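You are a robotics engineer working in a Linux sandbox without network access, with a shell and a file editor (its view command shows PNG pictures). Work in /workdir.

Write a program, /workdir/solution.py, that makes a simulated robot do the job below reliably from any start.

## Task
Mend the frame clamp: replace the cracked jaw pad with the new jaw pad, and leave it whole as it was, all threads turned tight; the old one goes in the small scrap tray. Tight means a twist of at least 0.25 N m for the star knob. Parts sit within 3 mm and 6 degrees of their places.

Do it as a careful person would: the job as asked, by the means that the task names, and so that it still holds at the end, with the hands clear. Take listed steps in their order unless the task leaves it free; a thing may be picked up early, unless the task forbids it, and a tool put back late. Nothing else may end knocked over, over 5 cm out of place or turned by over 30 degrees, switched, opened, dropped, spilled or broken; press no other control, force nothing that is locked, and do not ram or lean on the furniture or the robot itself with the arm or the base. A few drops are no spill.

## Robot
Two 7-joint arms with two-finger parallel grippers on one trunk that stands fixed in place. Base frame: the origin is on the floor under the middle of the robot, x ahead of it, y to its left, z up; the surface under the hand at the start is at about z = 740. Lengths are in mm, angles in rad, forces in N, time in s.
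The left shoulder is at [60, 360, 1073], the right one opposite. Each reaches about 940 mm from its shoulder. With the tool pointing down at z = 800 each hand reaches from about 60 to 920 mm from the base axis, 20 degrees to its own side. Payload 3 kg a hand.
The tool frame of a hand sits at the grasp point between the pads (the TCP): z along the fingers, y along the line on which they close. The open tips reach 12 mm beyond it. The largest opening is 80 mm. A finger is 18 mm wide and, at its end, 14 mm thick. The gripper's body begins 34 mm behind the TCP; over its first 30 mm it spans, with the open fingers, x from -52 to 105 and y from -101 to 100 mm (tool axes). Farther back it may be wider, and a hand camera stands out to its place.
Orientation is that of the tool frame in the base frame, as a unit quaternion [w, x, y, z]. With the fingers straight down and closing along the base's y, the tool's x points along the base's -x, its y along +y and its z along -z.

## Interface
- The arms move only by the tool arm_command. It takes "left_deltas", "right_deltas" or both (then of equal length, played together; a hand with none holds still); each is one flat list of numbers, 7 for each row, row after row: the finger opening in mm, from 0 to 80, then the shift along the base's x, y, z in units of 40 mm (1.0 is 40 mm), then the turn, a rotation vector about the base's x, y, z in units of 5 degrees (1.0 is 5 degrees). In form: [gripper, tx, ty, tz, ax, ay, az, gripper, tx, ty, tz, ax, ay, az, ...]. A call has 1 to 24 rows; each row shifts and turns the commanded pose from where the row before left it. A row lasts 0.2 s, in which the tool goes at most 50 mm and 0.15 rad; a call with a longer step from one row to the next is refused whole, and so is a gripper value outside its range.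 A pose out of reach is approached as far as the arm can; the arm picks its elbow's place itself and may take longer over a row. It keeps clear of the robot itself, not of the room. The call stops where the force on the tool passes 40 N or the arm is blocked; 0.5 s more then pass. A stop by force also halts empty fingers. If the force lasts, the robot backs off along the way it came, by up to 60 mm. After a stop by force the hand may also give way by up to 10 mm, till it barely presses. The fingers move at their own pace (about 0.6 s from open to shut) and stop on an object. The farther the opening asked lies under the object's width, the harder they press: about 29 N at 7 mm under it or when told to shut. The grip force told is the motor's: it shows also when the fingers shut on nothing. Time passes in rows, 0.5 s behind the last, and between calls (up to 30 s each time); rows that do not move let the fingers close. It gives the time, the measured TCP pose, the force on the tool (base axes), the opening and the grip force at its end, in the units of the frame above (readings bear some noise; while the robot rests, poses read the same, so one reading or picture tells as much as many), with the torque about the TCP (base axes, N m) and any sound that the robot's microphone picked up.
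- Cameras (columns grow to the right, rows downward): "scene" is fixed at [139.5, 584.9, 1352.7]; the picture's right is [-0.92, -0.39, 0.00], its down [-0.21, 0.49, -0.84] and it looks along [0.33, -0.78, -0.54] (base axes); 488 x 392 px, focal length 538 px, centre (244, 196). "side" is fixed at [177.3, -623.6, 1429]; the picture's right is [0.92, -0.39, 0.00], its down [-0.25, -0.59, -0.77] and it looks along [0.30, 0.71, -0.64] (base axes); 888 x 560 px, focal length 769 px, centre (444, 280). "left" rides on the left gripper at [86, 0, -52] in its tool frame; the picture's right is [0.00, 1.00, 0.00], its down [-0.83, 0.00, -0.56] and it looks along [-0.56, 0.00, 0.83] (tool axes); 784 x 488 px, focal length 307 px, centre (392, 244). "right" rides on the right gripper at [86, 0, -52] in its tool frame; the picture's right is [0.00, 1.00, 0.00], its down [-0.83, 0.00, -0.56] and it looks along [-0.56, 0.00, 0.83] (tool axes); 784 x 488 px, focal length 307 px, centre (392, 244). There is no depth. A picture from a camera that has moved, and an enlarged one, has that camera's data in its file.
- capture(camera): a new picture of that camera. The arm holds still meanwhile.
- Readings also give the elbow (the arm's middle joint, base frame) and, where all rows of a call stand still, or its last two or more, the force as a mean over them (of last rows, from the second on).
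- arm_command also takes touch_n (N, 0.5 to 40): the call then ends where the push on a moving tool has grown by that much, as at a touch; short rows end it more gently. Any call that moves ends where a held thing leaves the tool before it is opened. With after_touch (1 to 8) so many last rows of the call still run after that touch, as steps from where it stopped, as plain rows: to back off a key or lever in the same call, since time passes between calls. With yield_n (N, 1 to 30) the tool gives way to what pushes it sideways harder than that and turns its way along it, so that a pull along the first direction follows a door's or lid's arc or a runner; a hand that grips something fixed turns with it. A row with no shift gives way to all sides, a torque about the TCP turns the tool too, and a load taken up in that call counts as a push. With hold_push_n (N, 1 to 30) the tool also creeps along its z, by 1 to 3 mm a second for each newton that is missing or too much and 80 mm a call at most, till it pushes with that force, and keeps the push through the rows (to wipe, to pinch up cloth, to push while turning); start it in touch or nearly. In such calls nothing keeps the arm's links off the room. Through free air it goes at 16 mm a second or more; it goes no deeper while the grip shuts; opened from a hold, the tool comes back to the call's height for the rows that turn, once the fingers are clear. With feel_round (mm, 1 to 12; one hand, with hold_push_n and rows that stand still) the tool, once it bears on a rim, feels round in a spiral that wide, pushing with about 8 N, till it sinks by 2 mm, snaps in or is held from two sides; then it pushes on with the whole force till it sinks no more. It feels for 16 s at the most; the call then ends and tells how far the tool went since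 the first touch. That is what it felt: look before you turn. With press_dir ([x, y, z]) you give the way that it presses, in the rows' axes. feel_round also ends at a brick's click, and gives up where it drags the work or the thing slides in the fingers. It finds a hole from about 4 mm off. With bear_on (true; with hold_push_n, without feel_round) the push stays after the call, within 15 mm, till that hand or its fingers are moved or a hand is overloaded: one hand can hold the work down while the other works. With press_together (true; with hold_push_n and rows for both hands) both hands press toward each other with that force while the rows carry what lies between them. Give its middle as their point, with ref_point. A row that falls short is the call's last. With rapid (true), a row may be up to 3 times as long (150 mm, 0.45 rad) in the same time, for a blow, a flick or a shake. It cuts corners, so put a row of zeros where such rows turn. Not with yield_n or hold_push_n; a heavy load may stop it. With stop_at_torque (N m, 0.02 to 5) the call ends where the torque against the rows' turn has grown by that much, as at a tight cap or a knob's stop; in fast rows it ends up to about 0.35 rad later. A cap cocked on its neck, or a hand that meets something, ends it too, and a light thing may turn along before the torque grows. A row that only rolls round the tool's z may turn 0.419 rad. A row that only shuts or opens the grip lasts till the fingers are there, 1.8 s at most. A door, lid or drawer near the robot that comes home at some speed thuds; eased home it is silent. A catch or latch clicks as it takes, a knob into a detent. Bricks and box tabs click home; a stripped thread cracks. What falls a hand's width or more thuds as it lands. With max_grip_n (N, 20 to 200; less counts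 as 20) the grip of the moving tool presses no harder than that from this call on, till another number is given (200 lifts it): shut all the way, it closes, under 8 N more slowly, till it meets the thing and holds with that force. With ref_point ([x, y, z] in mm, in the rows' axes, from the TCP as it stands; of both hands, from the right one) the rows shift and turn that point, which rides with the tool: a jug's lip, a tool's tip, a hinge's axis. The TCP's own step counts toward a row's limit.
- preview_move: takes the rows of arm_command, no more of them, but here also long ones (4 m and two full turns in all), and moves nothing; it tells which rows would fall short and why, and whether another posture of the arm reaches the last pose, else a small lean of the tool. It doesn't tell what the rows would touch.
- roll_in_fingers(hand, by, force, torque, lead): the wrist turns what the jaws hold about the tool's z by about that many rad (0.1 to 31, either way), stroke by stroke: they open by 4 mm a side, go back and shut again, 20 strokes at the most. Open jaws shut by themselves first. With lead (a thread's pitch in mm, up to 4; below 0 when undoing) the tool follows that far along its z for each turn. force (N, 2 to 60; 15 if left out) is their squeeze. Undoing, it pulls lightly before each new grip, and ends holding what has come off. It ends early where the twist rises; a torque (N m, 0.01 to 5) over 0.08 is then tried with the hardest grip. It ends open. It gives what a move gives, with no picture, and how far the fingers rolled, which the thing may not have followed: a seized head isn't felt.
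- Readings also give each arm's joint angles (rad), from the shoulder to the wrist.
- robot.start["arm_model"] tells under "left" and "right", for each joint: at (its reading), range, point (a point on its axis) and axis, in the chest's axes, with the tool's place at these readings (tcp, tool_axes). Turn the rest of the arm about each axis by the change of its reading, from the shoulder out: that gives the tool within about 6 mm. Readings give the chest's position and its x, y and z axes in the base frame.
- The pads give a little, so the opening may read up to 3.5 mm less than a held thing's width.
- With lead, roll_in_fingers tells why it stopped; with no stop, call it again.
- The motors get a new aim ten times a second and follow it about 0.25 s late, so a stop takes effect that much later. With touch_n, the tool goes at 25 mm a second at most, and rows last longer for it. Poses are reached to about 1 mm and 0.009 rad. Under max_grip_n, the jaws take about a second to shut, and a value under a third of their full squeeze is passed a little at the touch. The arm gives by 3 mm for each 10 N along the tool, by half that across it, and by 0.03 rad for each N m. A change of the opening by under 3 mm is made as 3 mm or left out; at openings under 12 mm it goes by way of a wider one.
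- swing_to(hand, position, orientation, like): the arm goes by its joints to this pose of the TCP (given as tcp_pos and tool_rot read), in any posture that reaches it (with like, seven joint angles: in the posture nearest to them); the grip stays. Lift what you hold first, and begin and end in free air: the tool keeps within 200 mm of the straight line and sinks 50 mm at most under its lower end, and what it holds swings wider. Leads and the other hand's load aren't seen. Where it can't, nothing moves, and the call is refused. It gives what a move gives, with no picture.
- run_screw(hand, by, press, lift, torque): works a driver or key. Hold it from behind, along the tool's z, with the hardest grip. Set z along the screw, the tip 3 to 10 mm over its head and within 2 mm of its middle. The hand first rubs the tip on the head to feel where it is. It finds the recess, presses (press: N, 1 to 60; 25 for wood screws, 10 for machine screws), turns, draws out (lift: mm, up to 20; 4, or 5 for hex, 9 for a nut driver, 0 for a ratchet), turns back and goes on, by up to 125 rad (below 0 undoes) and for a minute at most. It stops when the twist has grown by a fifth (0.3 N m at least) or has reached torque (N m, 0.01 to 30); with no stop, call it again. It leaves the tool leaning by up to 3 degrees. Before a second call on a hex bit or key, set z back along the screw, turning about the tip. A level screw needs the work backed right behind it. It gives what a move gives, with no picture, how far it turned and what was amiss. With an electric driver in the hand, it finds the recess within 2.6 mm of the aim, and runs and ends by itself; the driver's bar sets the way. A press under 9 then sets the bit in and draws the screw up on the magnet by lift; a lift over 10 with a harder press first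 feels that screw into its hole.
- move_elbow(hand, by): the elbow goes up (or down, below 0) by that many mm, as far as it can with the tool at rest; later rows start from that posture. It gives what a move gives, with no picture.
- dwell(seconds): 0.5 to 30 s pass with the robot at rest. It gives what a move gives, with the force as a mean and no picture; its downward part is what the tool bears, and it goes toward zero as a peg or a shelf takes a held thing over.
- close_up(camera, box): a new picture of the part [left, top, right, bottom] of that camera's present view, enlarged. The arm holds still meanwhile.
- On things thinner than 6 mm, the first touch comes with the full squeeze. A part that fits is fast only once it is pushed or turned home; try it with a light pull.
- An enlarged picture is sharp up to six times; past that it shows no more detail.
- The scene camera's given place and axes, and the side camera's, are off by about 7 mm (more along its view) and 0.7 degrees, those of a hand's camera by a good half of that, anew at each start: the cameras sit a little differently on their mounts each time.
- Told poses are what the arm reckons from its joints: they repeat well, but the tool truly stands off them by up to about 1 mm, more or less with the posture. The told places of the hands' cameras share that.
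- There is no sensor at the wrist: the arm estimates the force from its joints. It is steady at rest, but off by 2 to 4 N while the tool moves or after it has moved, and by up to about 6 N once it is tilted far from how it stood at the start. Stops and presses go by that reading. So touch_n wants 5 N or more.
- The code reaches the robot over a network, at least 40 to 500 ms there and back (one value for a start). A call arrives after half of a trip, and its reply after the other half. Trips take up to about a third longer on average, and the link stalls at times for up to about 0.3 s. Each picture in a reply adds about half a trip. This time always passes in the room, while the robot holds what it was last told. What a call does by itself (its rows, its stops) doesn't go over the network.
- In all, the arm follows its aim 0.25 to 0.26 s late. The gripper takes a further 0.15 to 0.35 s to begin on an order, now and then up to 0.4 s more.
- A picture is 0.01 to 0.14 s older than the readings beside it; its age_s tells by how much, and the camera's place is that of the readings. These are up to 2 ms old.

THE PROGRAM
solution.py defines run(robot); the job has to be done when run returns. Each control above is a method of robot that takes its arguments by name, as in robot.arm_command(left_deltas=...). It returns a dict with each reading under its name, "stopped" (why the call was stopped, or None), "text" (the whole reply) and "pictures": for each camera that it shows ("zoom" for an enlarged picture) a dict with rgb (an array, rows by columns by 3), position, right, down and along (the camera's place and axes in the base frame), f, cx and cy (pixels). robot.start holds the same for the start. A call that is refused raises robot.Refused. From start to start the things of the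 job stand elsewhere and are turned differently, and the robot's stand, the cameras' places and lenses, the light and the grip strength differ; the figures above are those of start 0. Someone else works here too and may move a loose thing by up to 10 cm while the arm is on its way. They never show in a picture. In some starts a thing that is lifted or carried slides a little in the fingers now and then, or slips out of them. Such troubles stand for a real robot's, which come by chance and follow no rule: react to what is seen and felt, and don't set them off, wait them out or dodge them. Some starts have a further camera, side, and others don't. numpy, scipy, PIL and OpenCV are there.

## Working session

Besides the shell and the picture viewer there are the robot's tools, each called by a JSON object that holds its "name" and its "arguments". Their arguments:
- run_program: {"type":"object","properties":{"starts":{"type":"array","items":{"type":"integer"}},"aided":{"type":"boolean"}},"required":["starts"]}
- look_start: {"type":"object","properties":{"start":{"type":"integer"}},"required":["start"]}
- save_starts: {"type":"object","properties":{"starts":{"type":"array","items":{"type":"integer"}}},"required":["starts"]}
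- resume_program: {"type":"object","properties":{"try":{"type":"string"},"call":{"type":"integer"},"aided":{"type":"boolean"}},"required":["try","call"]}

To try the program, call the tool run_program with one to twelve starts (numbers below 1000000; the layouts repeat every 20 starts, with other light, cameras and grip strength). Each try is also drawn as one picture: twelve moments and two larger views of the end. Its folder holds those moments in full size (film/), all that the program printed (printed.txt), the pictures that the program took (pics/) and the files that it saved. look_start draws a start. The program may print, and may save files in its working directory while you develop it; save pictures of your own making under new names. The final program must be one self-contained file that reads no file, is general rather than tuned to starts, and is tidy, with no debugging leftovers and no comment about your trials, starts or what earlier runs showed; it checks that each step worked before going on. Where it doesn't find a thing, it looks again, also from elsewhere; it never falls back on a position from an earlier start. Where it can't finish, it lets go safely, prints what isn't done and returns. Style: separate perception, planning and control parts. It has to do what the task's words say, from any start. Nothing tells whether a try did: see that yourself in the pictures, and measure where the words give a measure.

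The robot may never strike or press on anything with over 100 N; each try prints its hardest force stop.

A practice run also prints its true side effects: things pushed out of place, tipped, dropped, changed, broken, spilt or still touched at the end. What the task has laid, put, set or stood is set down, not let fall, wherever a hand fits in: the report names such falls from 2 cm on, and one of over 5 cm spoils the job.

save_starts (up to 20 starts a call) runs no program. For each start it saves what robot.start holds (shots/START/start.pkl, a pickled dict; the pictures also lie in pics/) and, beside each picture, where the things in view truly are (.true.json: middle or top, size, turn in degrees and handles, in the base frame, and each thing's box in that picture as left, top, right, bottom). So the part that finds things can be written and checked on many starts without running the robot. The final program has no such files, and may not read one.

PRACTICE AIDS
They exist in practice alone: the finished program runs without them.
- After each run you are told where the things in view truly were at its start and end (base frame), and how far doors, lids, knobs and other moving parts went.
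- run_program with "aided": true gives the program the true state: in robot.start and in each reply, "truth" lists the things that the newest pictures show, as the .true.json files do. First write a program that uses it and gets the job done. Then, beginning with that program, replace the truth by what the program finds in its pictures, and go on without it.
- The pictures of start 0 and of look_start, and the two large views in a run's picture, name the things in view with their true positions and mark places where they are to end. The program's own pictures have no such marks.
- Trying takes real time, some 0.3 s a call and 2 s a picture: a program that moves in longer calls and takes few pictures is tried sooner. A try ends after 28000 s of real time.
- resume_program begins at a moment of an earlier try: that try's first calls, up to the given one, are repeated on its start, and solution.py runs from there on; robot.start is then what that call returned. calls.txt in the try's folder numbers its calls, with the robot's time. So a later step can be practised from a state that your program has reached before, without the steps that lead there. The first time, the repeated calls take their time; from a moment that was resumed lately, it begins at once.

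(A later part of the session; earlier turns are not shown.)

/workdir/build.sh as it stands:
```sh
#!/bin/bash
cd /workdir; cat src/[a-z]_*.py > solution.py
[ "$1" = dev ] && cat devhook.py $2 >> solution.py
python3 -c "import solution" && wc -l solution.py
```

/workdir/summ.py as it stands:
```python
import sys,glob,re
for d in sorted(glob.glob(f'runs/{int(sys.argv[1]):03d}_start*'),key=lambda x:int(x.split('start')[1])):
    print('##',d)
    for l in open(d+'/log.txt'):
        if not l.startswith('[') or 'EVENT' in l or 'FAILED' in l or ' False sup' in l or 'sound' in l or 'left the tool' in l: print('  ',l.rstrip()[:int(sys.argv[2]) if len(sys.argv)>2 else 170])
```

```bash
cd /workdir; ./build.sh dev; python3 summ.py 16 130 | grep -v "False sup" | head -50
```

```text
2191 solution.py
## runs/016_start0
   [228]    c132 {} p=[501.8, -69.9, 888.1] w=29.6 F=[-1.6, -1.4, 0.5] T=[0.13, -0.13, 0.07] stop=row 5 (left held thing left the too
   Trying again: the left hand was stopped on its way.
   [228] EVENT lost cracked jaw pad at [501.24 -69.75 888.03] w 29.6
   [228] EVENT landed cracked jaw pad [498.0, 22.0, 797.0] t92 yaw -177.0
   Not finished: no hand can take the cracked jaw pad where it lies.
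## runs/016_start3
   [252] EVENT slide cracked jaw pad [ 0.49 -0.05  3.01] [ 0.1   0.47 -0.16]
   [302] EVENT slide upper jaw [-0.59  0.01 11.25] [-0.05  0.2  -0.03]
   The clamp is mended and the cracked pad is in the scrap tray.
## runs/016_start5
   The clamp is mended and the cracked pad is in the scrap tray.
## runs/016_start6
   [180]    c104 {} p=[360.2, -82.3, 805.7] w=19.9 F=[0.5, -1.3, -1.2] T=[0.19, 0.08, 0.15] stop=row 6 (left held thing left the tool
   Trying again: the left hand was stopped on its way.
   [180] EVENT lost thrust washer at [359.87 -82.39 805.68] w 19.9
   [180] EVENT landed thrust washer [346.0, -104.0, 752.0] t0 yaw -88.0
   The clamp is mended and the cracked pad is in the scrap tray.
## runs/016_start7
   Not finished: it took too many steps.
## runs/016_start8
   [299] EVENT slide upper jaw [ 4.52  0.01 -1.89] [ 0.21 -0.2  -0.04]
   [307] EVENT slide upper jaw [ 2.77 -0.08 -2.31] [ 0.33 -0.39 -0.19]
   [315] EVENT slide upper jaw [ 2.57 -0.15 -1.87] [ 0.33 -0.19  0.01]
   [330] EVENT slide upper jaw [ 2.6  -0.17 -1.77] [ 0.52 -0.07  0.05]
   The clamp is mended and the cracked pad is in the scrap tray.
## runs/016_start9
   The clamp is mended and the cracked pad is in the scrap tray.
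## runs/016_start11
   The clamp is mended and the cracked pad is in the scrap tray.
## runs/016_start12
   The clamp is mended and the cracked pad is in the scrap tray.
## runs/016_start13
   The clamp is mended and the cracked pad is in the scrap tray.
## runs/016_start14
   [204] EVENT slide cracked jaw pad [-4.14  0.   -5.96] [-0.04  1.42  0.13]
   Not finished: there is no place to set down the cracked jaw pad.
## runs/016_start15
   [169]    c102 {'touch_n': 15} p=[640.7, 119.0, 854.4] w=19.6 F=[-1.6, -0.9, -0.6] T=[0.08, -0.32, -0.14] stop=row 5 (left held thi
   Trying again: the thrust washer did not come up freely.
   [169] EVENT lost thrust washer at [640.95 118.65 854.33] w 19.6
   [169] EVENT landed thrust washer [641.0, 119.0, 822.0] t0 yaw -91.0
   Trying again: something is in the way of the upper jaw.
   [220] EVENT slide upper jaw [-0.38 -0.05  5.3 ] [ 0.15 -0.08 -0.08]
   [241] EVENT slide cracked jaw pad [ 0.49 -0.07 -1.07] [-0.03  4.69 -0.22]
   The clamp is mended and the cracked pad is in the scrap tray.
```

{"name": "run_program", "arguments": {"starts": [0,1,2,3,4,7,8,14,16,17,18,19], "aided": true}}

```text
start 0: the program ran to its end; ended at 485 s after 279 calls; force stops 0; side effects: none; picture: runs/022_start0/film.png
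truly, at the start (base frame, mm): new jaw pad middle [386.0, 81.0, 764.0], turned -54.0 degrees; clamp upper jaw middle [490.0, -17.0, 810.0], turned -90.0 degrees; thrust washer middle [490.0, -31.0, 822.0], turned -90.0 degrees; star knob middle [489.0, -31.0, 839.0], turned -90.0 degrees; cracked jaw pad middle [490.0, 20.0, 784.0], turned -90.0 degrees; clamp scrap top [520.0, -235.0, 753.0], turned -90.0 degrees; small scrap tray middle [520.0, -235.0, 763.0], turned -90.0 degrees; clamp lower jaw middle [490.0, -53.0, 792.0], turned -90.0 degrees; frame clamp kit board middle [445.0, -30.0, 751.0], turned -90.0 degrees; frame clamp leaflet middle [777.0, -75.0, 873.0], turned -92.0 degrees; green crew t-shirt middle [644.0, 509.0, 797.0], its own corners (two of the hem, then the upper outer ends) [[553.0, 545.0, 746.0], [592.0, 515.0, 745.0], [537.0, 420.0, 754.0], [555.0, 480.0, 745.0]], the middle of its top edge [682.0, 504.0, 841.0], 11% lying open; folded green t-shirt middle [674.0, -544.0, 769.0], turned -89.0 degrees; folded green t-shirt middle [691.0, -539.0, 749.0], turned -91.0 degrees; shirt basket middle [640.0, 510.0, 762.0], turned 90.0 degrees
truly, at the end (base frame, mm): new jaw pad middle [490.0, 20.0, 784.0], turned -90.0 degrees; clamp upper jaw middle [491.0, -17.0, 810.0], turned -91.0 degrees; thrust washer middle [490.0, -31.0, 822.0], turned -91.0 degrees; star knob middle [489.0, -32.0, 839.0], turned -16.0 degrees; cracked jaw pad middle [520.0, -237.0, 768.0], turned -135.0 degrees; clamp scrap top [520.0, -235.0, 753.0], turned -90.0 degrees; green crew t-shirt middle [644.0, 509.0, 797.0], its own corners (two of the hem, then the upper outer ends) [[553.0, 545.0, 746.0], [592.0, 515.0, 745.0], [537.0, 420.0, 754.0], [555.0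, 480.0, 745.0]], the middle of its top edge [682.0, 504.0, 841.0], 11% lying open; shirt basket middle [640.0, 510.0, 762.0], turned 90.0 degrees; folded green t-shirt middle [674.0, -544.0, 769.0], turned -89.0 degrees; folded green t-shirt middle [691.0, -539.0, 749.0], turned -91.0 degrees; small scrap tray middle [520.0, -235.0, 763.0], turned -90.0 degrees
The clamp is mended and the cracked pad is in the scrap tray.

start 1: the program ran to its end; ended at 66 s after 38 calls; force stops 0; side effects: none; picture: runs/022_start1/film.png
truly, at the start (base frame, mm): new jaw pad middle [392.0, 4.0, 764.0], turned 26.0 degrees; clamp upper jaw middle [490.0, -17.0, 810.0], turned -90.0 degrees; thrust washer middle [490.0, -31.0, 822.0], turned -90.0 degrees; star knob middle [489.0, -31.0, 839.0], turned -90.0 degrees; cracked jaw pad middle [490.0, 20.0, 784.0], turned -90.0 degrees; clamp scrap top [520.0, -235.0, 753.0], turned -90.0 degrees; frame clamp leaflet middle [743.0, 68.0, 873.0], turned -95.0 degrees; small scrap tray middle [520.0, -235.0, 763.0], turned -90.0 degrees; folded green t-shirt middle [674.0, -544.0, 769.0], turned -89.0 degrees; folded green t-shirt middle [691.0, -539.0, 749.0], turned -91.0 degrees; clamp lower jaw middle [490.0, -53.0, 792.0], turned -90.0 degrees; green crew t-shirt middle [644.0, 509.0, 797.0], its own corners (two of the hem, then the upper outer ends) [[552.0, 545.0, 746.0], [591.0, 515.0, 745.0], [536.0, 420.0, 754.0], [555.0, 480.0, 745.0]], the middle of its top edge [682.0, 504.0, 841.0], 11% lying open; frame clamp kit board middle [445.0, -30.0, 751.0], turned -90.0 degrees
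truly, at the end (base frame, mm): new jaw pad middle [392.0, 4.0, 764.0], turned 26.0 degrees; clamp upper jaw middle [490.0, -17.0, 810.0], turned -90.0 degrees; thrust washer middle [490.0, -31.0, 822.0], turned -90.0 degrees; star knob middle [489.0, -31.0, 839.0], turned -90.0 degrees; cracked jaw pad middle [490.0, 20.0, 784.0], turned -90.0 degrees; clamp scrap top [520.0, -235.0, 753.0], turned -90.0 degrees; green crew t-shirt middle [644.0, 509.0, 797.0], its own corners (two of the hem, then the upper outer ends) [[552.0, 545.0, 746.0], [591.0, 515.0, 745.0], [536.0, 420.0, 754.0], [555.0, 480.0, 745.0]], the middle of its top edge [682.0, 504.0, 841.0], 11% lying open; shirt basket middle [640.0, 510.0, 762.0], turned 90.0 degrees; folded green t-shirt middle [674.0, -544.0, 769.0], turned -89.0 degrees; folded green t-shirt middle [691.0, -539.0, 749.0], turned -91.0 degrees; small scrap tray middle [520.0, -235.0, 763.0], turned -90.0 degrees
Stopping: the scrap tray was not found.
Not done: the cracked jaw pad is not in the scrap tray; the new jaw pad is not in its place; the star knob has not been tightened.

start 2: the program ran to its end; ended at 76 s after 38 calls; force stops 0; side effects: none; picture: runs/022_start2/film.png
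truly, at the start (base frame, mm): new jaw pad middle [497.0, 148.0, 764.0], turned 159.0 degrees; clamp upper jaw middle [590.0, -67.0, 810.0], turned -90.0 degrees; thrust washer middle [590.0, -81.0, 822.0], turned -90.0 degrees; star knob middle [589.0, -81.0, 839.0], turned -90.0 degrees; cracked jaw pad middle [590.0, -30.0, 784.0], turned -90.0 degrees; clamp scrap top [620.0, -285.0, 753.0], turned -90.0 degrees; small scrap tray middle [620.0, -285.0, 763.0], turned -90.0 degrees; clamp lower jaw middle [590.0, -103.0, 792.0], turned -90.0 degrees; frame clamp kit board middle [545.0, -80.0, 751.0], turned -90.0 degrees; green crew t-shirt middle [744.0, 459.0, 797.0], its own corners (two of the hem, then the upper outer ends) [[652.0, 495.0, 746.0], [691.0, 465.0, 745.0], [636.0, 370.0, 754.0], [655.0, 430.0, 745.0]], the middle of its top edge [782.0, 454.0, 841.0], 11% lying open
truly, at the end (base frame, mm): new jaw pad middle [497.0, 148.0, 764.0], turned 159.0 degrees; clamp upper jaw middle [590.0, -67.0, 810.0], turned -90.0 degrees; thrust washer middle [590.0, -81.0, 822.0], turned -90.0 degrees; star knob middle [589.0, -81.0, 839.0], turned -90.0 degrees; cracked jaw pad middle [590.0, -30.0, 784.0], turned -90.0 degrees; clamp scrap top [620.0, -285.0, 753.0], turned -90.0 degrees
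Stopping: the scrap tray was not found.
Not done: the cracked jaw pad is not in the scrap tray; the new jaw pad is not in its place; the star knob has not been tightened.

start 3: the program ran to its end; ended at 73 s after 38 calls; force stops 0; side effects: none; picture: runs/022_start3/film.png
truly, at the start (base frame, mm): new jaw pad middle [374.0, 173.0, 764.0], turned -135.0 degrees; clamp upper jaw middle [490.0, -17.0, 810.0], turned -90.0 degrees; thrust washer middle [490.0, -31.0, 822.0], turned -90.0 degrees; star knob middle [489.0, -31.0, 839.0], turned -90.0 degrees; cracked jaw pad middle [490.0, 20.0, 784.0], turned -90.0 degrees; clamp scrap top [520.0, -235.0, 753.0], turned -90.0 degrees; small scrap tray middle [520.0, -235.0, 763.0], turned -90.0 degrees; green crew t-shirt middle [644.0, 509.0, 797.0], its own corners (two of the hem, then the upper outer ends) [[553.0, 545.0, 746.0], [592.0, 515.0, 745.0], [537.0, 420.0, 754.0], [555.0, 480.0, 745.0]], the middle of its top edge [682.0, 504.0, 841.0], 11% lying open; folded green t-shirt middle [674.0, -544.0, 769.0], turned -89.0 degrees; clamp lower jaw middle [490.0, -53.0, 792.0], turned -90.0 degrees; folded green t-shirt middle [691.0, -539.0, 749.0], turned -91.0 degrees; frame clamp leaflet middle [741.0, 18.0, 873.0], turned -93.0 degrees; shirt basket middle [640.0, 510.0, 762.0], turned 90.0 degrees; frame clamp kit board middle [445.0, -30.0, 751.0], turned -90.0 degrees
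truly, at the end (base frame, mm): new jaw pad middle [374.0, 173.0, 764.0], turned -135.0 degrees; clamp upper jaw middle [490.0, -17.0, 810.0], turned -90.0 degrees; thrust washer middle [490.0, -31.0, 822.0], turned -90.0 degrees; star knob middle [489.0, -31.0, 839.0], turned -90.0 degrees; cracked jaw pad middle [490.0, 20.0, 784.0], turned -90.0 degrees; clamp scrap top [520.0, -235.0, 753.0], turned -90.0 degrees; green crew t-shirt middle [644.0, 509.0, 797.0], its own corners (two of the hem, then the upper outer ends) [[553.0, 545.0, 746.0], [592.0, 515.0, 745.0], [537.0, 420.0, 754.0], [555.0, 480.0, 745.0]], the middle of its top edge [682.0, 504.0, 841.0], 11% lying open; shirt basket middle [640.0, 510.0, 762.0], turned 90.0 degrees; folded green t-shirt middle [674.0, -544.0, 769.0], turned -89.0 degrees; folded green t-shirt middle [691.0, -539.0, 749.0], turned -91.0 degrees; small scrap tray middle [520.0, -235.0, 763.0], turned -90.0 degrees
Stopping: the scrap tray was not found.
Not done: the cracked jaw pad is not in the scrap tray; the new jaw pad is not in its place; the star knob has not been tightened.

start 4: the program ran to its end; ended at 61 s after 38 calls; force stops 0; side effects: none; picture: runs/022_start4/film.png
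truly, at the start (base frame, mm): new jaw pad middle [475.0, 110.0, 764.0], turned 75.0 degrees; clamp upper jaw middle [540.0, 133.0, 810.0], turned -90.0 degrees; thrust washer middle [540.0, 119.0, 822.0], turned -90.0 degrees; star knob middle [538.0, 119.0, 839.0], turned -90.0 degrees; cracked jaw pad middle [540.0, 170.0, 784.0], turned -90.0 degrees; clamp scrap top [570.0, -85.0, 753.0], turned -90.0 degrees; small scrap tray middle [570.0, -85.0, 763.0], turned -90.0 degrees; clamp lower jaw middle [540.0, 97.0, 792.0], turned -90.0 degrees; frame clamp kit board middle [495.0, 120.0, 751.0], turned -90.0 degrees; frame clamp leaflet middle [813.0, 40.0, 873.0], turned -91.0 degrees
truly, at the end (base frame, mm): new jaw pad middle [475.0, 110.0, 764.0], turned 75.0 degrees; clamp upper jaw middle [540.0, 133.0, 810.0], turned -90.0 degrees; thrust washer middle [540.0, 119.0, 822.0], turned -90.0 degrees; star knob middle [538.0, 119.0, 839.0], turned -90.0 degrees; cracked jaw pad middle [540.0, 170.0, 784.0], turned -90.0 degrees; clamp scrap top [570.0, -85.0, 753.0], turned -90.0 degrees; green crew t-shirt middle [694.0, 659.0, 797.0], its own corners (two of the hem, then the upper outer ends) [[602.0, 695.0, 746.0], [641.0, 665.0, 745.0], [586.0, 570.0, 754.0], [605.0, 630.0, 745.0]], the middle of its top edge [732.0, 654.0, 841.0], 11% lying open
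Stopping: the scrap tray was not found.
Not done: the cracked jaw pad is not in the scrap tray; the new jaw pad is not in its place; the star knob has not been tightened.

start 7: the program ran to its end; ended at 486 s after 304 calls; force stops 0; side effects: none; picture: runs/022_start7/film.png
truly, at the start (base frame, mm): new jaw pad middle [441.0, 174.0, 764.0], turned 139.0 degrees; clamp upper jaw middle [490.0, -17.0, 810.0], turned -90.0 degrees; thrust washer middle [490.0, -31.0, 822.0], turned -90.0 degrees; star knob middle [489.0, -31.0, 839.0], turned -90.0 degrees; cracked jaw pad middle [490.0, 20.0, 784.0], turned -90.0 degrees; clamp scrap top [520.0, -235.0, 753.0], turned -90.0 degrees; small scrap tray middle [520.0, -235.0, 763.0], turned -90.0 degrees; green crew t-shirt middle [644.0, 509.0, 797.0], its own corners (two of the hem, then the upper outer ends) [[553.0, 545.0, 746.0], [592.0, 515.0, 745.0], [537.0, 420.0, 754.0], [555.0, 480.0, 745.0]], the middle of its top edge [682.0, 504.0, 841.0], 11% lying open; frame clamp leaflet middle [789.0, -5.0, 873.0], turned -88.0 degrees; shirt basket middle [640.0, 510.0, 762.0], turned 90.0 degrees; clamp lower jaw middle [490.0, -53.0, 792.0], turned -90.0 degrees; frame clamp kit board middle [445.0, -30.0, 751.0], turned -90.0 degrees
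truly, at the end (base frame, mm): new jaw pad middle [491.0, 20.0, 784.0], turned 89.0 degrees; clamp upper jaw middle [490.0, -18.0, 810.0], turned -90.0 degrees; thrust washer middle [490.0, -33.0, 822.0], turned -103.0 degrees; star knob middle [489.0, -33.0, 839.0], turned -10.0 degrees; cracked jaw pad middle [519.0, -236.0, 768.0], turned -135.0 degrees; clamp scrap top [520.0, -235.0, 753.0], turned -90.0 degrees; green crew t-shirt middle [644.0, 509.0, 797.0], its own corners (two of the hem, then the upper outer ends) [[553.0, 545.0, 746.0], [592.0, 515.0, 745.0], [537.0, 420.0, 754.0], [555.0, 480.0, 745.0]], the middle of its top edge [682.0, 504.0, 841.0], 11% lying open; shirt basket middle [640.0, 510.0, 762.0], turned 90.0 degrees; folded green t-shirt middle [674.0, -544.0, 769.0], turned -89.0 degrees; folded green t-shirt middle [691.0, -539.0, 749.0], turned -91.0 degrees; small scrap tray middle [520.0, -235.0, 763.0], turned -90.0 degrees
Trying again: the left hand was stopped on its way.
The clamp is mended and the cracked pad is in the scrap tray.

start 8: the program ran to its end; ended at 76 s after 38 calls; force stops 0; side effects: none; picture: runs/022_start8/film.png
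truly, at the start (base frame, mm): new jaw pad middle [484.0, 210.0, 764.0], turned -127.0 degrees; clamp upper jaw middle [490.0, 83.0, 810.0], turned -90.0 degrees; thrust washer middle [490.0, 69.0, 822.0], turned -90.0 degrees; star knob middle [488.0, 69.0, 839.0], turned -90.0 degrees; cracked jaw pad middle [490.0, 120.0, 784.0], turned -90.0 degrees; clamp scrap top [520.0, -135.0, 753.0], turned -90.0 degrees; small scrap tray middle [520.0, -135.0, 763.0], turned -90.0 degrees; frame clamp leaflet middle [771.0, -7.0, 873.0], turned -101.0 degrees; folded green t-shirt middle [674.0, -444.0, 769.0], turned -89.0 degrees; clamp lower jaw middle [490.0, 47.0, 792.0], turned -90.0 degrees; folded green t-shirt middle [691.0, -439.0, 749.0], turned -91.0 degrees; frame clamp kit board middle [445.0, 70.0, 751.0], turned -90.0 degrees
truly, at the end (base frame, mm): new jaw pad middle [484.0, 210.0, 764.0], turned -127.0 degrees; clamp upper jaw middle [490.0, 83.0, 810.0], turned -90.0 degrees; thrust washer middle [490.0, 69.0, 822.0], turned -90.0 degrees; star knob middle [488.0, 69.0, 839.0], turned -90.0 degrees; cracked jaw pad middle [490.0, 120.0, 784.0], turned -90.0 degrees; clamp scrap top [520.0, -135.0, 753.0], turned -90.0 degrees; folded green t-shirt middle [674.0, -444.0, 769.0], turned -89.0 degrees; shirt basket middle [640.0, 610.0, 762.0], turned 90.0 degrees; folded green t-shirt middle [691.0, -439.0, 749.0], turned -91.0 degrees
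Stopping: the scrap tray was not found.
Not done: the cracked jaw pad is not in the scrap tray; the new jaw pad is not in its place; the star knob has not been tightened.

start 14: the program ran to its end; ended at 673 s after 413 calls; force stops 6, the hardest at 121 N; side effects: clamp base was pushed out of place; clamp knob is still touched; picture: runs/022_start14/film.png
truly, at the start (base frame, mm): new jaw pad middle [640.0, 149.0, 764.0], turned -147.0 degrees; clamp upper jaw middle [640.0, -67.0, 810.0], turned -90.0 degrees; thrust washer middle [640.0, -81.0, 822.0], turned -90.0 degrees; star knob middle [639.0, -81.0, 839.0], turned -90.0 degrees; cracked jaw pad middle [640.0, -30.0, 784.0], turned -90.0 degrees; clamp scrap top [670.0, -285.0, 753.0], turned -90.0 degrees; small scrap tray middle [670.0, -285.0, 763.0], turned -90.0 degrees; clamp lower jaw middle [640.0, -103.0, 792.0], turned -90.0 degrees; frame clamp kit board middle [595.0, -80.0, 751.0], turned -90.0 degrees; green crew t-shirt middle [794.0, 459.0, 797.0], its own corners (two of the hem, then the upper outer ends) [[702.0, 495.0, 746.0], [741.0, 465.0, 745.0], [686.0, 370.0, 754.0], [705.0, 430.0, 745.0]], the middle of its top edge [832.0, 454.0, 841.0], 11% lying open; shirt basket middle [790.0, 460.0, 762.0], turned 90.0 degrees
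truly, at the end (base frame, mm): new jaw pad middle [401.0, -451.0, 1035.0], turned -96.0 degrees; clamp upper jaw middle [395.0, -487.0, 1061.0], turned -92.0 degrees; thrust washer middle [396.0, -501.0, 1073.0], turned -97.0 degrees; star knob middle [396.0, -502.0, 1094.0], turned 31.0 degrees; cracked jaw pad middle [669.0, -285.0, 768.0], turned -135.0 degrees; clamp scrap top [670.0, -285.0, 753.0], turned -90.0 degrees; clamp lower jaw middle [394.0, -523.0, 1043.0], turned -96.0 degrees
Trying again: the star knob is not where it should be.
Trying again: the star knob does not go into its place.
Trying again: the left hand was stopped on its way.
Trying again: the left hand was stopped on its way.
Trying again: the left hand was stopped on its way.
Trying again: the left hand was stopped on its way.
Trying again: the star knob does not go into its place.
Trying again: the right hand was stopped on its way.
Trying again: the right hand was stopped on its way.
Stopping: the star knob was not found.
Not done: the star knob is not in its place; the star knob has not been tightened.

start 16: the program ran to its end; ended at 62 s after 38 calls; force stops 0; side effects: none; picture: runs/022_start16/film.png
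truly, at the start (base frame, mm): new jaw pad middle [517.0, 179.0, 764.0], turned -17.0 degrees; clamp upper jaw middle [590.0, 33.0, 810.0], turned -90.0 degrees; thrust washer middle [590.0, 19.0, 822.0], turned -90.0 degrees; star knob middle [589.0, 19.0, 839.0], turned -90.0 degrees; cracked jaw pad middle [590.0, 70.0, 784.0], turned -90.0 degrees; clamp scrap top [620.0, -185.0, 753.0], turned -90.0 degrees; small scrap tray middle [620.0, -185.0, 763.0], turned -90.0 degrees; folded green t-shirt middle [774.0, -494.0, 769.0], turned -89.0 degrees; clamp lower jaw middle [590.0, -3.0, 792.0], turned -90.0 degrees; folded green t-shirt middle [791.0, -489.0, 749.0], turned -91.0 degrees; frame clamp kit board middle [545.0, 20.0, 751.0], turned -90.0 degrees; frame clamp leaflet middle [847.0, 16.0, 873.0], turned -87.0 degrees
truly, at the end (base frame, mm): new jaw pad middle [517.0, 179.0, 764.0], turned -17.0 degrees; clamp upper jaw middle [590.0, 33.0, 810.0], turned -90.0 degrees; thrust washer middle [590.0, 19.0, 822.0], turned -90.0 degrees; star knob middle [589.0, 19.0, 839.0], turned -90.0 degrees; cracked jaw pad middle [590.0, 70.0, 784.0], turned -90.0 degrees; clamp scrap top [620.0, -185.0, 753.0], turned -90.0 degrees
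Stopping: the scrap tray was not found.
Not done: the cracked jaw pad is not in the scrap tray; the new jaw pad is not in its place; the star knob has not been tightened.

start 17: the program ran to its end; ended at 71 s after 38 calls; force stops 0; side effects: none; picture: runs/022_start17/film.png
truly, at the start (base frame, mm): new jaw pad middle [511.0, -1.0, 764.0], turned 3.0 degrees; clamp upper jaw middle [590.0, -67.0, 810.0], turned -90.0 degrees; thrust washer middle [590.0, -81.0, 822.0], turned -90.0 degrees; star knob middle [589.0, -81.0, 839.0], turned -90.0 degrees; cracked jaw pad middle [590.0, -30.0, 784.0], turned -90.0 degrees; clamp scrap top [620.0, -285.0, 753.0], turned -90.0 degrees; small scrap tray middle [620.0, -285.0, 763.0], turned -90.0 degrees; clamp lower jaw middle [590.0, -103.0, 792.0], turned -90.0 degrees; frame clamp leaflet middle [882.0, -77.0, 873.0], turned -102.0 degrees; frame clamp kit board middle [545.0, -80.0, 751.0], turned -90.0 degrees; green crew t-shirt middle [744.0, 459.0, 797.0], its own corners (two of the hem, then the upper outer ends) [[652.0, 495.0, 746.0], [691.0, 465.0, 745.0], [636.0, 370.0, 754.0], [655.0, 430.0, 745.0]], the middle of its top edge [782.0, 454.0, 841.0], 11% lying open; shirt basket middle [740.0, 460.0, 762.0], turned 90.0 degrees
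truly, at the end (base frame, mm): new jaw pad middle [511.0, -1.0, 764.0], turned 3.0 degrees; clamp upper jaw middle [590.0, -67.0, 810.0], turned -90.0 degrees; thrust washer middle [590.0, -81.0, 822.0], turned -90.0 degrees; star knob middle [589.0, -81.0, 839.0], turned -90.0 degrees; cracked jaw pad middle [590.0, -30.0, 784.0], turned -90.0 degrees; clamp scrap top [620.0, -285.0, 753.0], turned -90.0 degrees
Stopping: the scrap tray was not found.
Not done: the cracked jaw pad is not in the scrap tray; the new jaw pad is not in its place; the star knob has not been tightened.

start 18: the program ran to its end; ended at 530 s after 308 calls; force stops 3, the hardest at 67 N; side effects: clamp base tipped; clamp base was pushed out of place; picture: runs/022_start18/film.png
truly, at the start (base frame, mm): new jaw pad middle [522.0, 157.0, 764.0], turned -134.0 degrees; clamp upper jaw middle [540.0, 33.0, 810.0], turned -90.0 degrees; thrust washer middle [540.0, 19.0, 822.0], turned -90.0 degrees; star knob middle [539.0, 19.0, 839.0], turned -90.0 degrees; cracked jaw pad middle [540.0, 70.0, 784.0], turned -90.0 degrees; clamp scrap top [570.0, -185.0, 753.0], turned -90.0 degrees; small scrap tray middle [570.0, -185.0, 763.0], turned -90.0 degrees; frame clamp leaflet middle [791.0, 52.0, 873.0], turned -91.0 degrees; clamp lower jaw middle [540.0, -3.0, 792.0], turned -90.0 degrees; frame clamp kit board middle [495.0, 20.0, 751.0], turned -90.0 degrees; green crew t-shirt middle [694.0, 559.0, 797.0], its own corners (two of the hem, then the upper outer ends) [[602.0, 595.0, 746.0], [641.0, 565.0, 745.0], [586.0, 470.0, 754.0], [605.0, 530.0, 745.0]], the middle of its top edge [732.0, 554.0, 841.0], 11% lying open; shirt basket middle [690.0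, 560.0, 762.0], turned 90.0 degrees
truly, at the end (base frame, mm): new jaw pad middle [420.0, 55.0, 775.0], turned -7.0 degrees; clamp upper jaw middle [461.0, 75.0, 777.0], turned -12.0 degrees; thrust washer middle [478.0, 84.0, 775.0], turned -10.0 degrees; star knob middle [481.0, 101.0, 773.0], turned 175.0 degrees; cracked jaw pad middle [571.0, -182.0, 768.0], turned -135.0 degrees; clamp scrap top [570.0, -185.0, 753.0], turned -90.0 degrees; green crew t-shirt middle [694.0, 559.0, 797.0], its own corners (two of the hem, then the upper outer ends) [[602.0, 595.0, 746.0], [641.0, 565.0, 745.0], [586.0, 470.0, 754.0], [605.0, 530.0, 745.0]], the middle of its top edge [732.0, 554.0, 841.0], 11% lying open
Trying again: the star knob is not where it should be.
Trying again: the star knob does not go into its place.
Trying again: the left hand was stopped on its way.
Trying again: the left hand was stopped on its way.
Trying again: the left hand was stopped on its way.
Trying again: the star knob has fallen where no hand can take it.
Stopping: no hand can take the star knob where it lies.
Not done: the star knob is not in its place; the star knob has not been tightened.

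start 19: the program ran to its end; ended at 558 s after 331 calls; force stops 2, the hardest at 59 N; side effects: clamp base tipped; clamp base was pushed out of place; picture: runs/022_start19/film.png
truly, at the start (base frame, mm): new jaw pad middle [488.0, 169.0, 764.0], turned -56.0 degrees; clamp upper jaw middle [490.0, -17.0, 810.0], turned -90.0 degrees; thrust washer middle [490.0, -31.0, 822.0], turned -90.0 degrees; star knob middle [489.0, -31.0, 839.0], turned -90.0 degrees; cracked jaw pad middle [490.0, 20.0, 784.0], turned -90.0 degrees; clamp scrap top [520.0, -235.0, 753.0], turned -90.0 degrees; small scrap tray middle [520.0, -235.0, 763.0], turned -90.0 degrees; green crew t-shirt middle [644.0, 509.0, 797.0], its own corners (two of the hem, then the upper outer ends) [[552.0, 545.0, 746.0], [591.0, 515.0, 745.0], [536.0, 420.0, 754.0], [555.0, 480.0, 745.0]], the middle of its top edge [682.0, 504.0, 841.0], 11% lying open; clamp lower jaw middle [490.0, -53.0, 792.0], turned -90.0 degrees; shirt basket middle [640.0, 510.0, 762.0], turned 90.0 degrees; folded green t-shirt middle [674.0, -544.0, 769.0], turned -89.0 degrees; frame clamp leaflet middle [775.0, -83.0, 873.0], turned -88.0 degrees; folded green t-shirt middle [691.0, -539.0, 749.0], turned -91.0 degrees; frame clamp kit board middle [445.0, -30.0, 751.0], turned -90.0 degrees
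truly, at the end (base frame, mm): new jaw pad middle [440.0, -97.0, 776.0], turned 21.0 degrees; clamp upper jaw middle [467.0, -60.0, 779.0], turned 19.0 degrees; thrust washer middle [475.0, -42.0, 778.0], turned 17.0 degrees; star knob middle [468.0, -25.0, 778.0], turned -160.0 degrees; cracked jaw pad middle [521.0, -235.0, 768.0], turned -135.0 degrees; clamp scrap top [520.0, -235.0, 753.0], turned -90.0 degrees; green crew t-shirt middle [644.0, 509.0, 797.0], its own corners (two of the hem, then the upper outer ends) [[552.0, 545.0, 746.0], [591.0, 515.0, 745.0], [536.0, 420.0, 754.0], [555.0, 480.0, 745.0]], the middle of its top edge [682.0, 504.0, 841.0], 11% lying open; shirt basket middle [640.0, 510.0, 762.0], turned 90.0 degrees; folded green t-shirt middle [674.0, -544.0, 769.0], turned -89.0 degrees; folded green t-shirt middle [691.0, -539.0, 749.0], turned -91.0 degrees; small scrap tray middle [520.0, -235.0, 763.0], turned -90.0 degrees
Trying again: the star knob is not where it should be.
Trying again: the star knob does not go into its place.
Trying again: the left hand was stopped on its way.
Trying again: the left hand was stopped on its way.
Trying again: the left hand was stopped on its way.
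Trying again: the star knob has fallen where no hand can take it.
Stopping: no hand can take the star knob where it lies.
Not done: the star knob is not in its place; the star knob has not been tightened.
```

```bash
cd /workdir; grep -h "recognise" runs/022_start{1,2,3}/log.txt | cut -c1-150 | head -8; for s in 18 14 19; do echo; grep -n -A28 "== start_thread" runs/022_start$s/log.txt | head -$([ $s = 18 ] && echo 48 || echo 9) | cut -c1-215; done
```

```text
[36]   v9 recognise new jaw pad at [391.18   4.59 763.81] True [392.92   3.92 763.82] yaw 25.9 lean 0.0 | true-est [-0.92  0.08  0.18] yaw 26.0 tilt 0
[38]   v11 recognise scrap tray at [ 521.41 -238.5   762.81] False None cpu 1.7
[43]   v13 recognise scrap tray at [ 520.02 -241.95  762.81] False None cpu 1.8
[48]   v15 recognise scrap tray at [ 521.9  -237.68  762.81] False None cpu 1.8
[53]   v17 recognise scrap tray at [ 524.48 -240.79  762.81] False None cpu 1.7
[58]   v19 recognise scrap tray at [ 524.67 -235.51  762.81] False None cpu 1.8
[41]   v9 recognise new jaw pad at [497.14 148.02 764.12] True [497.78 146.81 764.12] yaw 159.2 lean 0.0 | true-est [-0.78  1.19 -0.12] yaw 159.0 tilt
[44]   v11 recognise scrap tray at [ 622.79 -290.35  763.12] False None cpu 1.8

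143:[320] == start_thread (after call 200)
144-[326]    c202 {'stop_at_torque': 0.45} p=[538.7, 18.3, 849.2] w=45.6 F=[0.8, 1.4, 3.7] T=[0.16, -0.08, 0.01] stop=None 
145-[329]   free False z 849.2 F [0.1 1.  1.2]
146-[330] == tighten (after call 206)
147-[333]   v55 confirm star knob True sup [0.94] like 0.84 [540.14  18.95 845.5 ] yaw -57.1 lean 0.0 | true-est [ 0.86  1.05 -0.5 ] yaw 105.0 tilt 0
148-[339]    c211 {'stop_at_torque': 0.45} p=[541.1, 20.9, 847.4] w=45.9 F=[-0.3, -0.2, 0.8] T=[0.04, 0.07, 0.04] stop=None 
149-[344]   v56 confirm star knob True sup [0.96] like 0.83 [540.56  20.85 844.61] yaw 50.4 lean 0.0 | true-est [-1.56  0.15  0.39] yaw -147.0 tilt 0
150-[349]    c217 {'stop_at_torque': 0.45} p=[538.9, 17.7, 847.2] w=45.6 F=[1.5, 0.6, 0.5] T=[0.4, 0.23, 0.13] stop=None 
151-[354]   v57 confirm star knob True sup [0.94] like 0.87 [537.65  20.15 843.73] yaw 158.8 lean 0.0 | true-est [ 1.35 -2.15  0.27] yaw -39.0 tilt 0
152-[360]    c223 {'stop_at_torque': 0.45} p=[541.5, 20.2, 846.3] w=45.9 F=[-2.4, 1.2, -0.1] T=[-0.06, -0.13, 0.18] stop=None 
153-[364]   v58 confirm star knob True sup [0.96] like 0.86 [538.96  17.73 842.84] yaw -93.6 lean 0.0 | true-est [2.04 0.27 0.16] yaw 69.0 tilt 0
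154-Trying again: the star knob is not where it should be.
155-[364] == recover (after call 226)
156-[367] == take star knob seat (after call 228)
157-[367]   grip left [537.12  18.88 846.84] yaw -76 tilt 0 open 62 cost 0.3 cpu 0.3
158-[371]   v59 base 0.77 [539.62  20.27 748.97] 89.47
159-[371]   v59 confirm star knob True sup [0.9] like 0.93 [539.47  17.89 842.84] yaw -93.1 lean 0.0 | true-est [1.53 0.11 0.16] yaw 69.0 tilt 0
160-[371]   grip left [537.63  19.03 846.84] yaw -75 tilt 0 open 62 cost 0.0 cpu 0.3
161-[376]   lower to [537.63  19.03 846.84] yaw -75 tilt 0.0 short -0.53 off [ 0.24 -0.14] F [-0.5 -0.3  0.3]
162-[378]   v60 held star knob sup [0.92] w 45.9 change [ 0.37 -0.1   0.31] rot [0.13 0.1  0.12] [539.54  18.29 842.52] yaw -93.2 lean 0.1 | true-est [1.46 0.71 0.48] yaw 69.0 tilt 0
163-[378] EVENT new jaw pad [541.0, 70.0, 784.0] t0 -> [541.0, 70.0, 800.0] t0 yaw -90.0
164-[378] EVENT clamp upper jaw [540.0, 33.0, 810.0] t0 -> [540.0, 33.0, 826.0] t0 yaw -90.0
165-[378] EVENT thrust washer [540.0, 18.0, 822.0] t0 -> [540.0, 19.0, 838.0] t0 yaw -90.0
166-[378] EVENT clamp lower jaw [540.0, -3.0, 792.0] t0 -> [540.0, -3.0, 808.0] t0 yaw -90.0
167-[379] == put star knob seat (after call 235)
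168-[379]   put plan seat->seat [538.03  18.98 850.05] tilt 0 part tilt 0 cpu 0.0
169-[379] EVENT new jaw pad [541.0, 70.0, 800.0] t0 -> [537.0, 71.0, 852.0] t0 yaw -87.0
170-[379] EVENT clamp upper jaw [540.0, 33.0, 826.0] t0 -> [539.0, 34.0, 878.0] t0 yaw -87.0
171-[379] EVENT thrust washer [540.0, 19.0, 838.0] t0 -> [539.0, 19.0, 890.0] t0 yaw -87.0

149:[340] == start_thread (after call 221)
150-[345]    c223 {'stop_at_torque': 0.45} p=[637.5, -81.0, 849.8] w=45.9 F=[-2.4, -2.5, 3.0] T=[0.33, -0.19, 0.0] stop=None 
151-[348]   free False z 849.8 F [-0.8 -1.7 -0.3]
152-[350] == tighten (after call 227)
153-[352]   v66 confirm star knob True sup [0.93] like 0.79 [640.11 -81.06 845.6 ] yaw -58.4 lean 0.0 | true-est [0.89 1.06 0.4 ] yaw 103.0 tilt 0
154-[358]    c232 {'stop_at_torque': 0.45} p=[641.4, -79.0, 847.3] w=45.9 F=[-1.4, 0.3, 0.4] T=[0.07, -0.18, 0.03] stop=None 
155-[362]   v67 confirm star knob True sup [0.94] like 0.77 [639.79 -78.6  844.71] yaw 48.6 lean 0.0 | true-est [-0.79 -0.4   0.29] yaw -149.0 tilt 0
156-[367]    c238 {'stop_at_torque': 0.45} p=[638.6, -82.5, 847.5] w=45.6 F=[2.5, -4.3, 0.8] T=[0.32, -0.36, 0.11] stop=None 
157-[372]   v68 confirm star knob True sup [0.94] like 0.77 [637.28 -79.96 843.82] yaw 156.4 lean 0.0 | true-est [ 1.72 -2.04  0.18] yaw -42.0 tilt 0

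172:[358] == start_thread (after call 232)
173-[363]    c234 {'stop_at_torque': 0.45} p=[489.1, -31.8, 849.5] w=45.6 F=[-2.6, -1.7, 6.1] T=[0.34, -0.21, 0.01] stop=None 
174-[366]   free False z 849.5 F [-1.8 -2.6  2.7]
175-[367] == tighten (after call 238)
176-[370]   v69 confirm star knob True sup [0.95] like 0.83 [491.03 -32.24 845.77] yaw -64.1 lean 0.0 | true-est [ 0.97  2.24 -0.77] yaw 98.0 tilt 0
177-Trying again: the star knob is not where it should be.
178-[370] == recover (after call 240)
179-[374] == take star knob seat (after call 242)
180-[374]   grip left [492.29 -30.47 849.77] yaw -82 tilt 0 open 62 cost 0.3 cpu 0.3
```

```bash
cd /workdir; grep -n "stop=row" runs/022_start18/log.txt | cut -c1-200 | tail -5; grep "free " runs/022_start{0,7,14}/log.txt | cut -c1-100; python3 summ.py 22 200 | sed -n '/start0$/,/start1$/p;/start7$/,/start8$/p'; tail -32 runs/022_start0/log.txt | cut -c1-170
```

```text
239:[422]    c271 {'touch_n': 7.0} p=[540.7, 16.9, 854.9] w=45.9 F=[-0.8, -0.4, -6.5] T=[0.06, 0.05, 0.05] stop=row 5 (left force on the tool changed by as much 
252:[428]    c276 {'touch_n': 7.0} p=[543.5, 21.6, 854.8] w=45.9 F=[0.1, -1.1, -7.2] T=[0.11, 0.22, 0.02] stop=row 7 (left force on the tool changed by as much 
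270:[434]    c279 {} p=[460.7, 91.1, 853.8] w=45.9 F=[1.8, -0.9, -7.0] T=[-0.11, 0.25, 0.02] stop=row 14 (left force on the tool passed its limit  stops so far: 1, the hardest at 62 N
283:[437]    c281 {} p=[454.4, 92.4, 842.9] w=45.9 F=[0.3, -1.5, -9.5] T=[0.16, 0.02, 0.1] stop=row 3 (left force on the tool passed its limit a stops so far: 2, the hardest at 67 N
296:[440]    c283 {} p=[451.6, 97.6, 837.4] w=35.8 F=[-0.3, 0.4, 2.7] T=[-0.04, -0.14, 0.07] stop=row 3 (left force on the tool passed its limit a stops so far: 3, the hardest at 67 N
runs/022_start0/log.txt:[125]   free False z 850.0 F [-2.7 -2.2 -1.6]
runs/022_start0/log.txt:[139]   free False z 850.1 F [-0.8  0.3 -7.1]
runs/022_start0/log.txt:[154]   free False z 851.7 F [-2.1 -2.1 -3.1]
runs/022_start0/log.txt:[165]   free True z 856.4 F [-1.  -1.1 -0.5]
runs/022_start0/log.txt:[354]   free False z 849.8 F [-4.2  0.7 -0.2]
runs/022_start7/log.txt:[116]   free False z 849.5 F [-3.2  1.5  0.4]
runs/022_start7/log.txt:[128]   free False z 850.1 F [-0.4  1.8 -2. ]
runs/022_start7/log.txt:[140]   free False z 851.1 F [-2.1  1.9 -0.8]
runs/022_start7/log.txt:[151]   free True z 855.5 F [-1.4  0.5  0.6]
runs/022_start7/log.txt:[368]   free False z 849.0 F [-2.1  0.   1.6]
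runs/022_start14/log.txt:[120]   free False z 849.2 F [-2.7 -0.8 -1.5]
runs/022_start14/log.txt:[132]   free False z 849.6 F [-1.6  0.4 -3.5]
runs/022_start14/log.txt:[144]   free False z 851.0 F [-3.2 -0.1 -1.2]
runs/022_start14/log.txt:[154]   free True z 855.4 F [-1.4 -0.4 -0.8]
runs/022_start14/log.txt:[348]   free False z 849.8 F [-0.8 -1.7 -0.3]
## runs/022_start0
   [218] EVENT slide upper jaw [-0.2  -0.02  3.77] [-0.    0.18  0.08]
   [241] EVENT slide cracked jaw pad [0.08 0.01 3.04] [-0.1   4.02  0.24]
   The clamp is mended and the cracked pad is in the scrap tray.
## runs/022_start1
## runs/022_start7
   [260] EVENT slide upper jaw [0.12 0.32 4.43] [-0.06 -0.94 -0.67]
   [283]    c186 {} p=[436.0, -32.1, 862.5] w=19.6 F=[-1.3, -0.7, -0.7] T=[-0.1, -0.14, -0.11] stop=row 4 (left held thing left the tool; the comman
   Trying again: the left hand was stopped on its way.
   [283] EVENT lost thrust washer at [435.93 -32.69 862.44] w 19.6
   [283] EVENT landed thrust washer [372.0, -40.0, 752.0] t0 yaw -77.0
   [310] EVENT v58-61 examine thrust washer at [373.22 -45.65 752.05] True sup [0.92] [372.07 -40.84 752.32] yaw 70.0 lean 179.6 | true-est [-0.07  0.84 -0.32] yaw -77.0 tilt 0 cpu 6.1
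   The clamp is mended and the cracked pad is in the scrap tray.
## runs/022_start8
[354]   free False z 849.8 F [-4.2  0.7 -0.2]
[355] == tighten (after call 212)
[359]   v59 confirm star knob True sup [0.94] like 0.77 [490.4  -31.75 845.98] yaw -63.7 lean 0.0 | true-est [ 0.6   1.75 -0.98] yaw 98.0 tilt 0
[365]    c217 {'stop_at_torque': 0.45} p=[492.0, -29.4, 847.5] w=45.9 F=[-1.2, -2.2, 1.4] T=[0.26, -0.21, -0.07] stop=None 
[369]   v60 confirm star knob True sup [0.96] like 0.79 [491.03 -29.29 845.08] yaw 43.3 lean 0.0 | true-est [-1.03  0.29 -0.08] yaw -154.0 tilt 0
[375]    c223 {'stop_at_torque': 0.45} p=[489.0, -31.4, 847.6] w=45.9 F=[-3.3, -0.8, -0.1] T=[0.1, -0.11, -0.06] stop=None 
[380]   v61 confirm star knob True sup [0.94] like 0.78 [488.38 -29.4  844.21] yaw 152.1 lean 0.0 | true-est [ 0.62 -2.6  -0.21] yaw -46.0 tilt 0
[386]    c229 {'stop_at_torque': 0.45} p=[491.8, -28.7, 846.5] w=45.9 F=[-2.7, -2.7, -0.7] T=[0.24, -0.28, -0.05] stop=None 
[390]   v62 confirm star knob True sup [0.95] like 0.81 [489.64 -31.71 843.31] yaw -100.5 lean 0.0 | true-est [ 1.36  0.71 -0.31] yaw 62.0 tilt 0
[397]    c235 {'stop_at_torque': 0.45} p=[489.1, -31.4, 845.5] w=45.9 F=[-3.3, 0.6, -1.8] T=[-0.12, 0.06, 0.0] stop=None 
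[401]   v63 confirm star knob True sup [0.94] like 0.77 [491.31 -29.82 842.42] yaw 8.0 lean 0.0 | true-est [-1.31  0.82 -0.42] yaw 170.0 tilt 0
[407]    c241 {'stop_at_torque': 0.45} p=[491.7, -29.0, 844.4] w=45.9 F=[-2.7, -2.0, 0.9] T=[0.2, -0.15, -0.11] stop=None 
[412]   v64 confirm star knob True sup [0.95] like 0.79 [489.18 -28.64 841.54] yaw 115.2 lean 0.0 | true-est [-1.18 -2.36 -0.54] yaw -83.0 tilt 0
[421]    c247 {'stop_at_torque': 0.45} p=[492.0, -31.4, 844.4] w=45.6 F=[-2.0, -2.2, -0.3] T=[0.1, -0.18, -0.04] stop=None 
[426]    c248 {'stop_at_torque': 0.45} p=[488.9, -31.3, 844.2] w=45.6 F=[-1.2, -2.1, -4.4] T=[0.28, -0.11, -0.03] stop=None 
[431]   v65 confirm star knob True sup [0.93] like 0.78 [488.71 -31.19 840.65] yaw -136.0 lean 0.0 | true-est [ 2.29 -0.81 -0.65] yaw 26.0 tilt 0
[440]    c254 {'stop_at_torque': 0.45} p=[488.8, -29.4, 844.2] w=45.9 F=[-0.2, -0.4, 0.1] T=[0.15, -0.1, -0.07] stop=None 
[445]    c255 {'stop_at_torque': 0.45} p=[491.6, -29.0, 843.7] w=45.9 F=[-1.6, -2.0, -3.5] T=[0.22, -0.25, -0.03] stop=None 
[450]   v66 confirm star knob True sup [0.96] like 0.83 [491.03 -30.83 839.77] yaw -28.5 lean 0.0 | true-est [-0.03  0.83 -0.77] yaw 134.0 tilt 0
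[459]    c261 {'stop_at_torque': 0.45} p=[492.4, -31.4, 844.4] w=45.6 F=[-3.2, -2.2, 0.3] T=[0.48, -0.25, -0.2] stop=row 24 (left torque grew by the amount asked; th 
[462]   v67 confirm star knob True sup [0.95] like 0.88 [487.95 -30.27 839.28] yaw -166.0 lean 0.0 | true-est [ 1.05 -1.73 -0.28] yaw -4.0 tilt 0
[472]   nip True idle 0.05 T 0.81 w 45.9 rise -0.23
[475]   v68 base 0.76 [489.4  -30.26 749.45] 89.53
[475]   v68 confirm star knob True sup [0.91] like 0.96 [487.9  -30.23 839.26] yaw -178.3 lean 0.3 | true-est [ 1.1  -1.77 -0.26] yaw -16.0 tilt 0
[475] == review (after call 274)
[479]   v69 confirm scrap tray True sup [0.76] like 0.99 [ 520.93 -233.85  763.6 ] yaw 90.5 lean 2.1 | true-est [-0.93 -1.15 -0.6 ] yaw -90.0 tilt 0
[479]   v69 confirm cracked jaw pad True sup [0.8] like 0.76 [ 521.11 -236.32  768.63] yaw 44.7 lean 0.0 | true-est [-1.11 -0.68 -0.63] yaw -135.0 tilt 0
[479]   v70 base 0.81 [489.46 -30.15 749.45] 89.99
[479]   v70 confirm star knob True sup [0.98] like 0.99 [488.43 -30.44 839.26] yaw -178.1 lean 0.3 | true-est [ 0.57 -1.56 -0.26] yaw -16.0 tilt 0
[479] == finish (after call 277)
[479] == recover (after call 277)
The clamp is mended and the cracked pad is in the scrap tray.
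```

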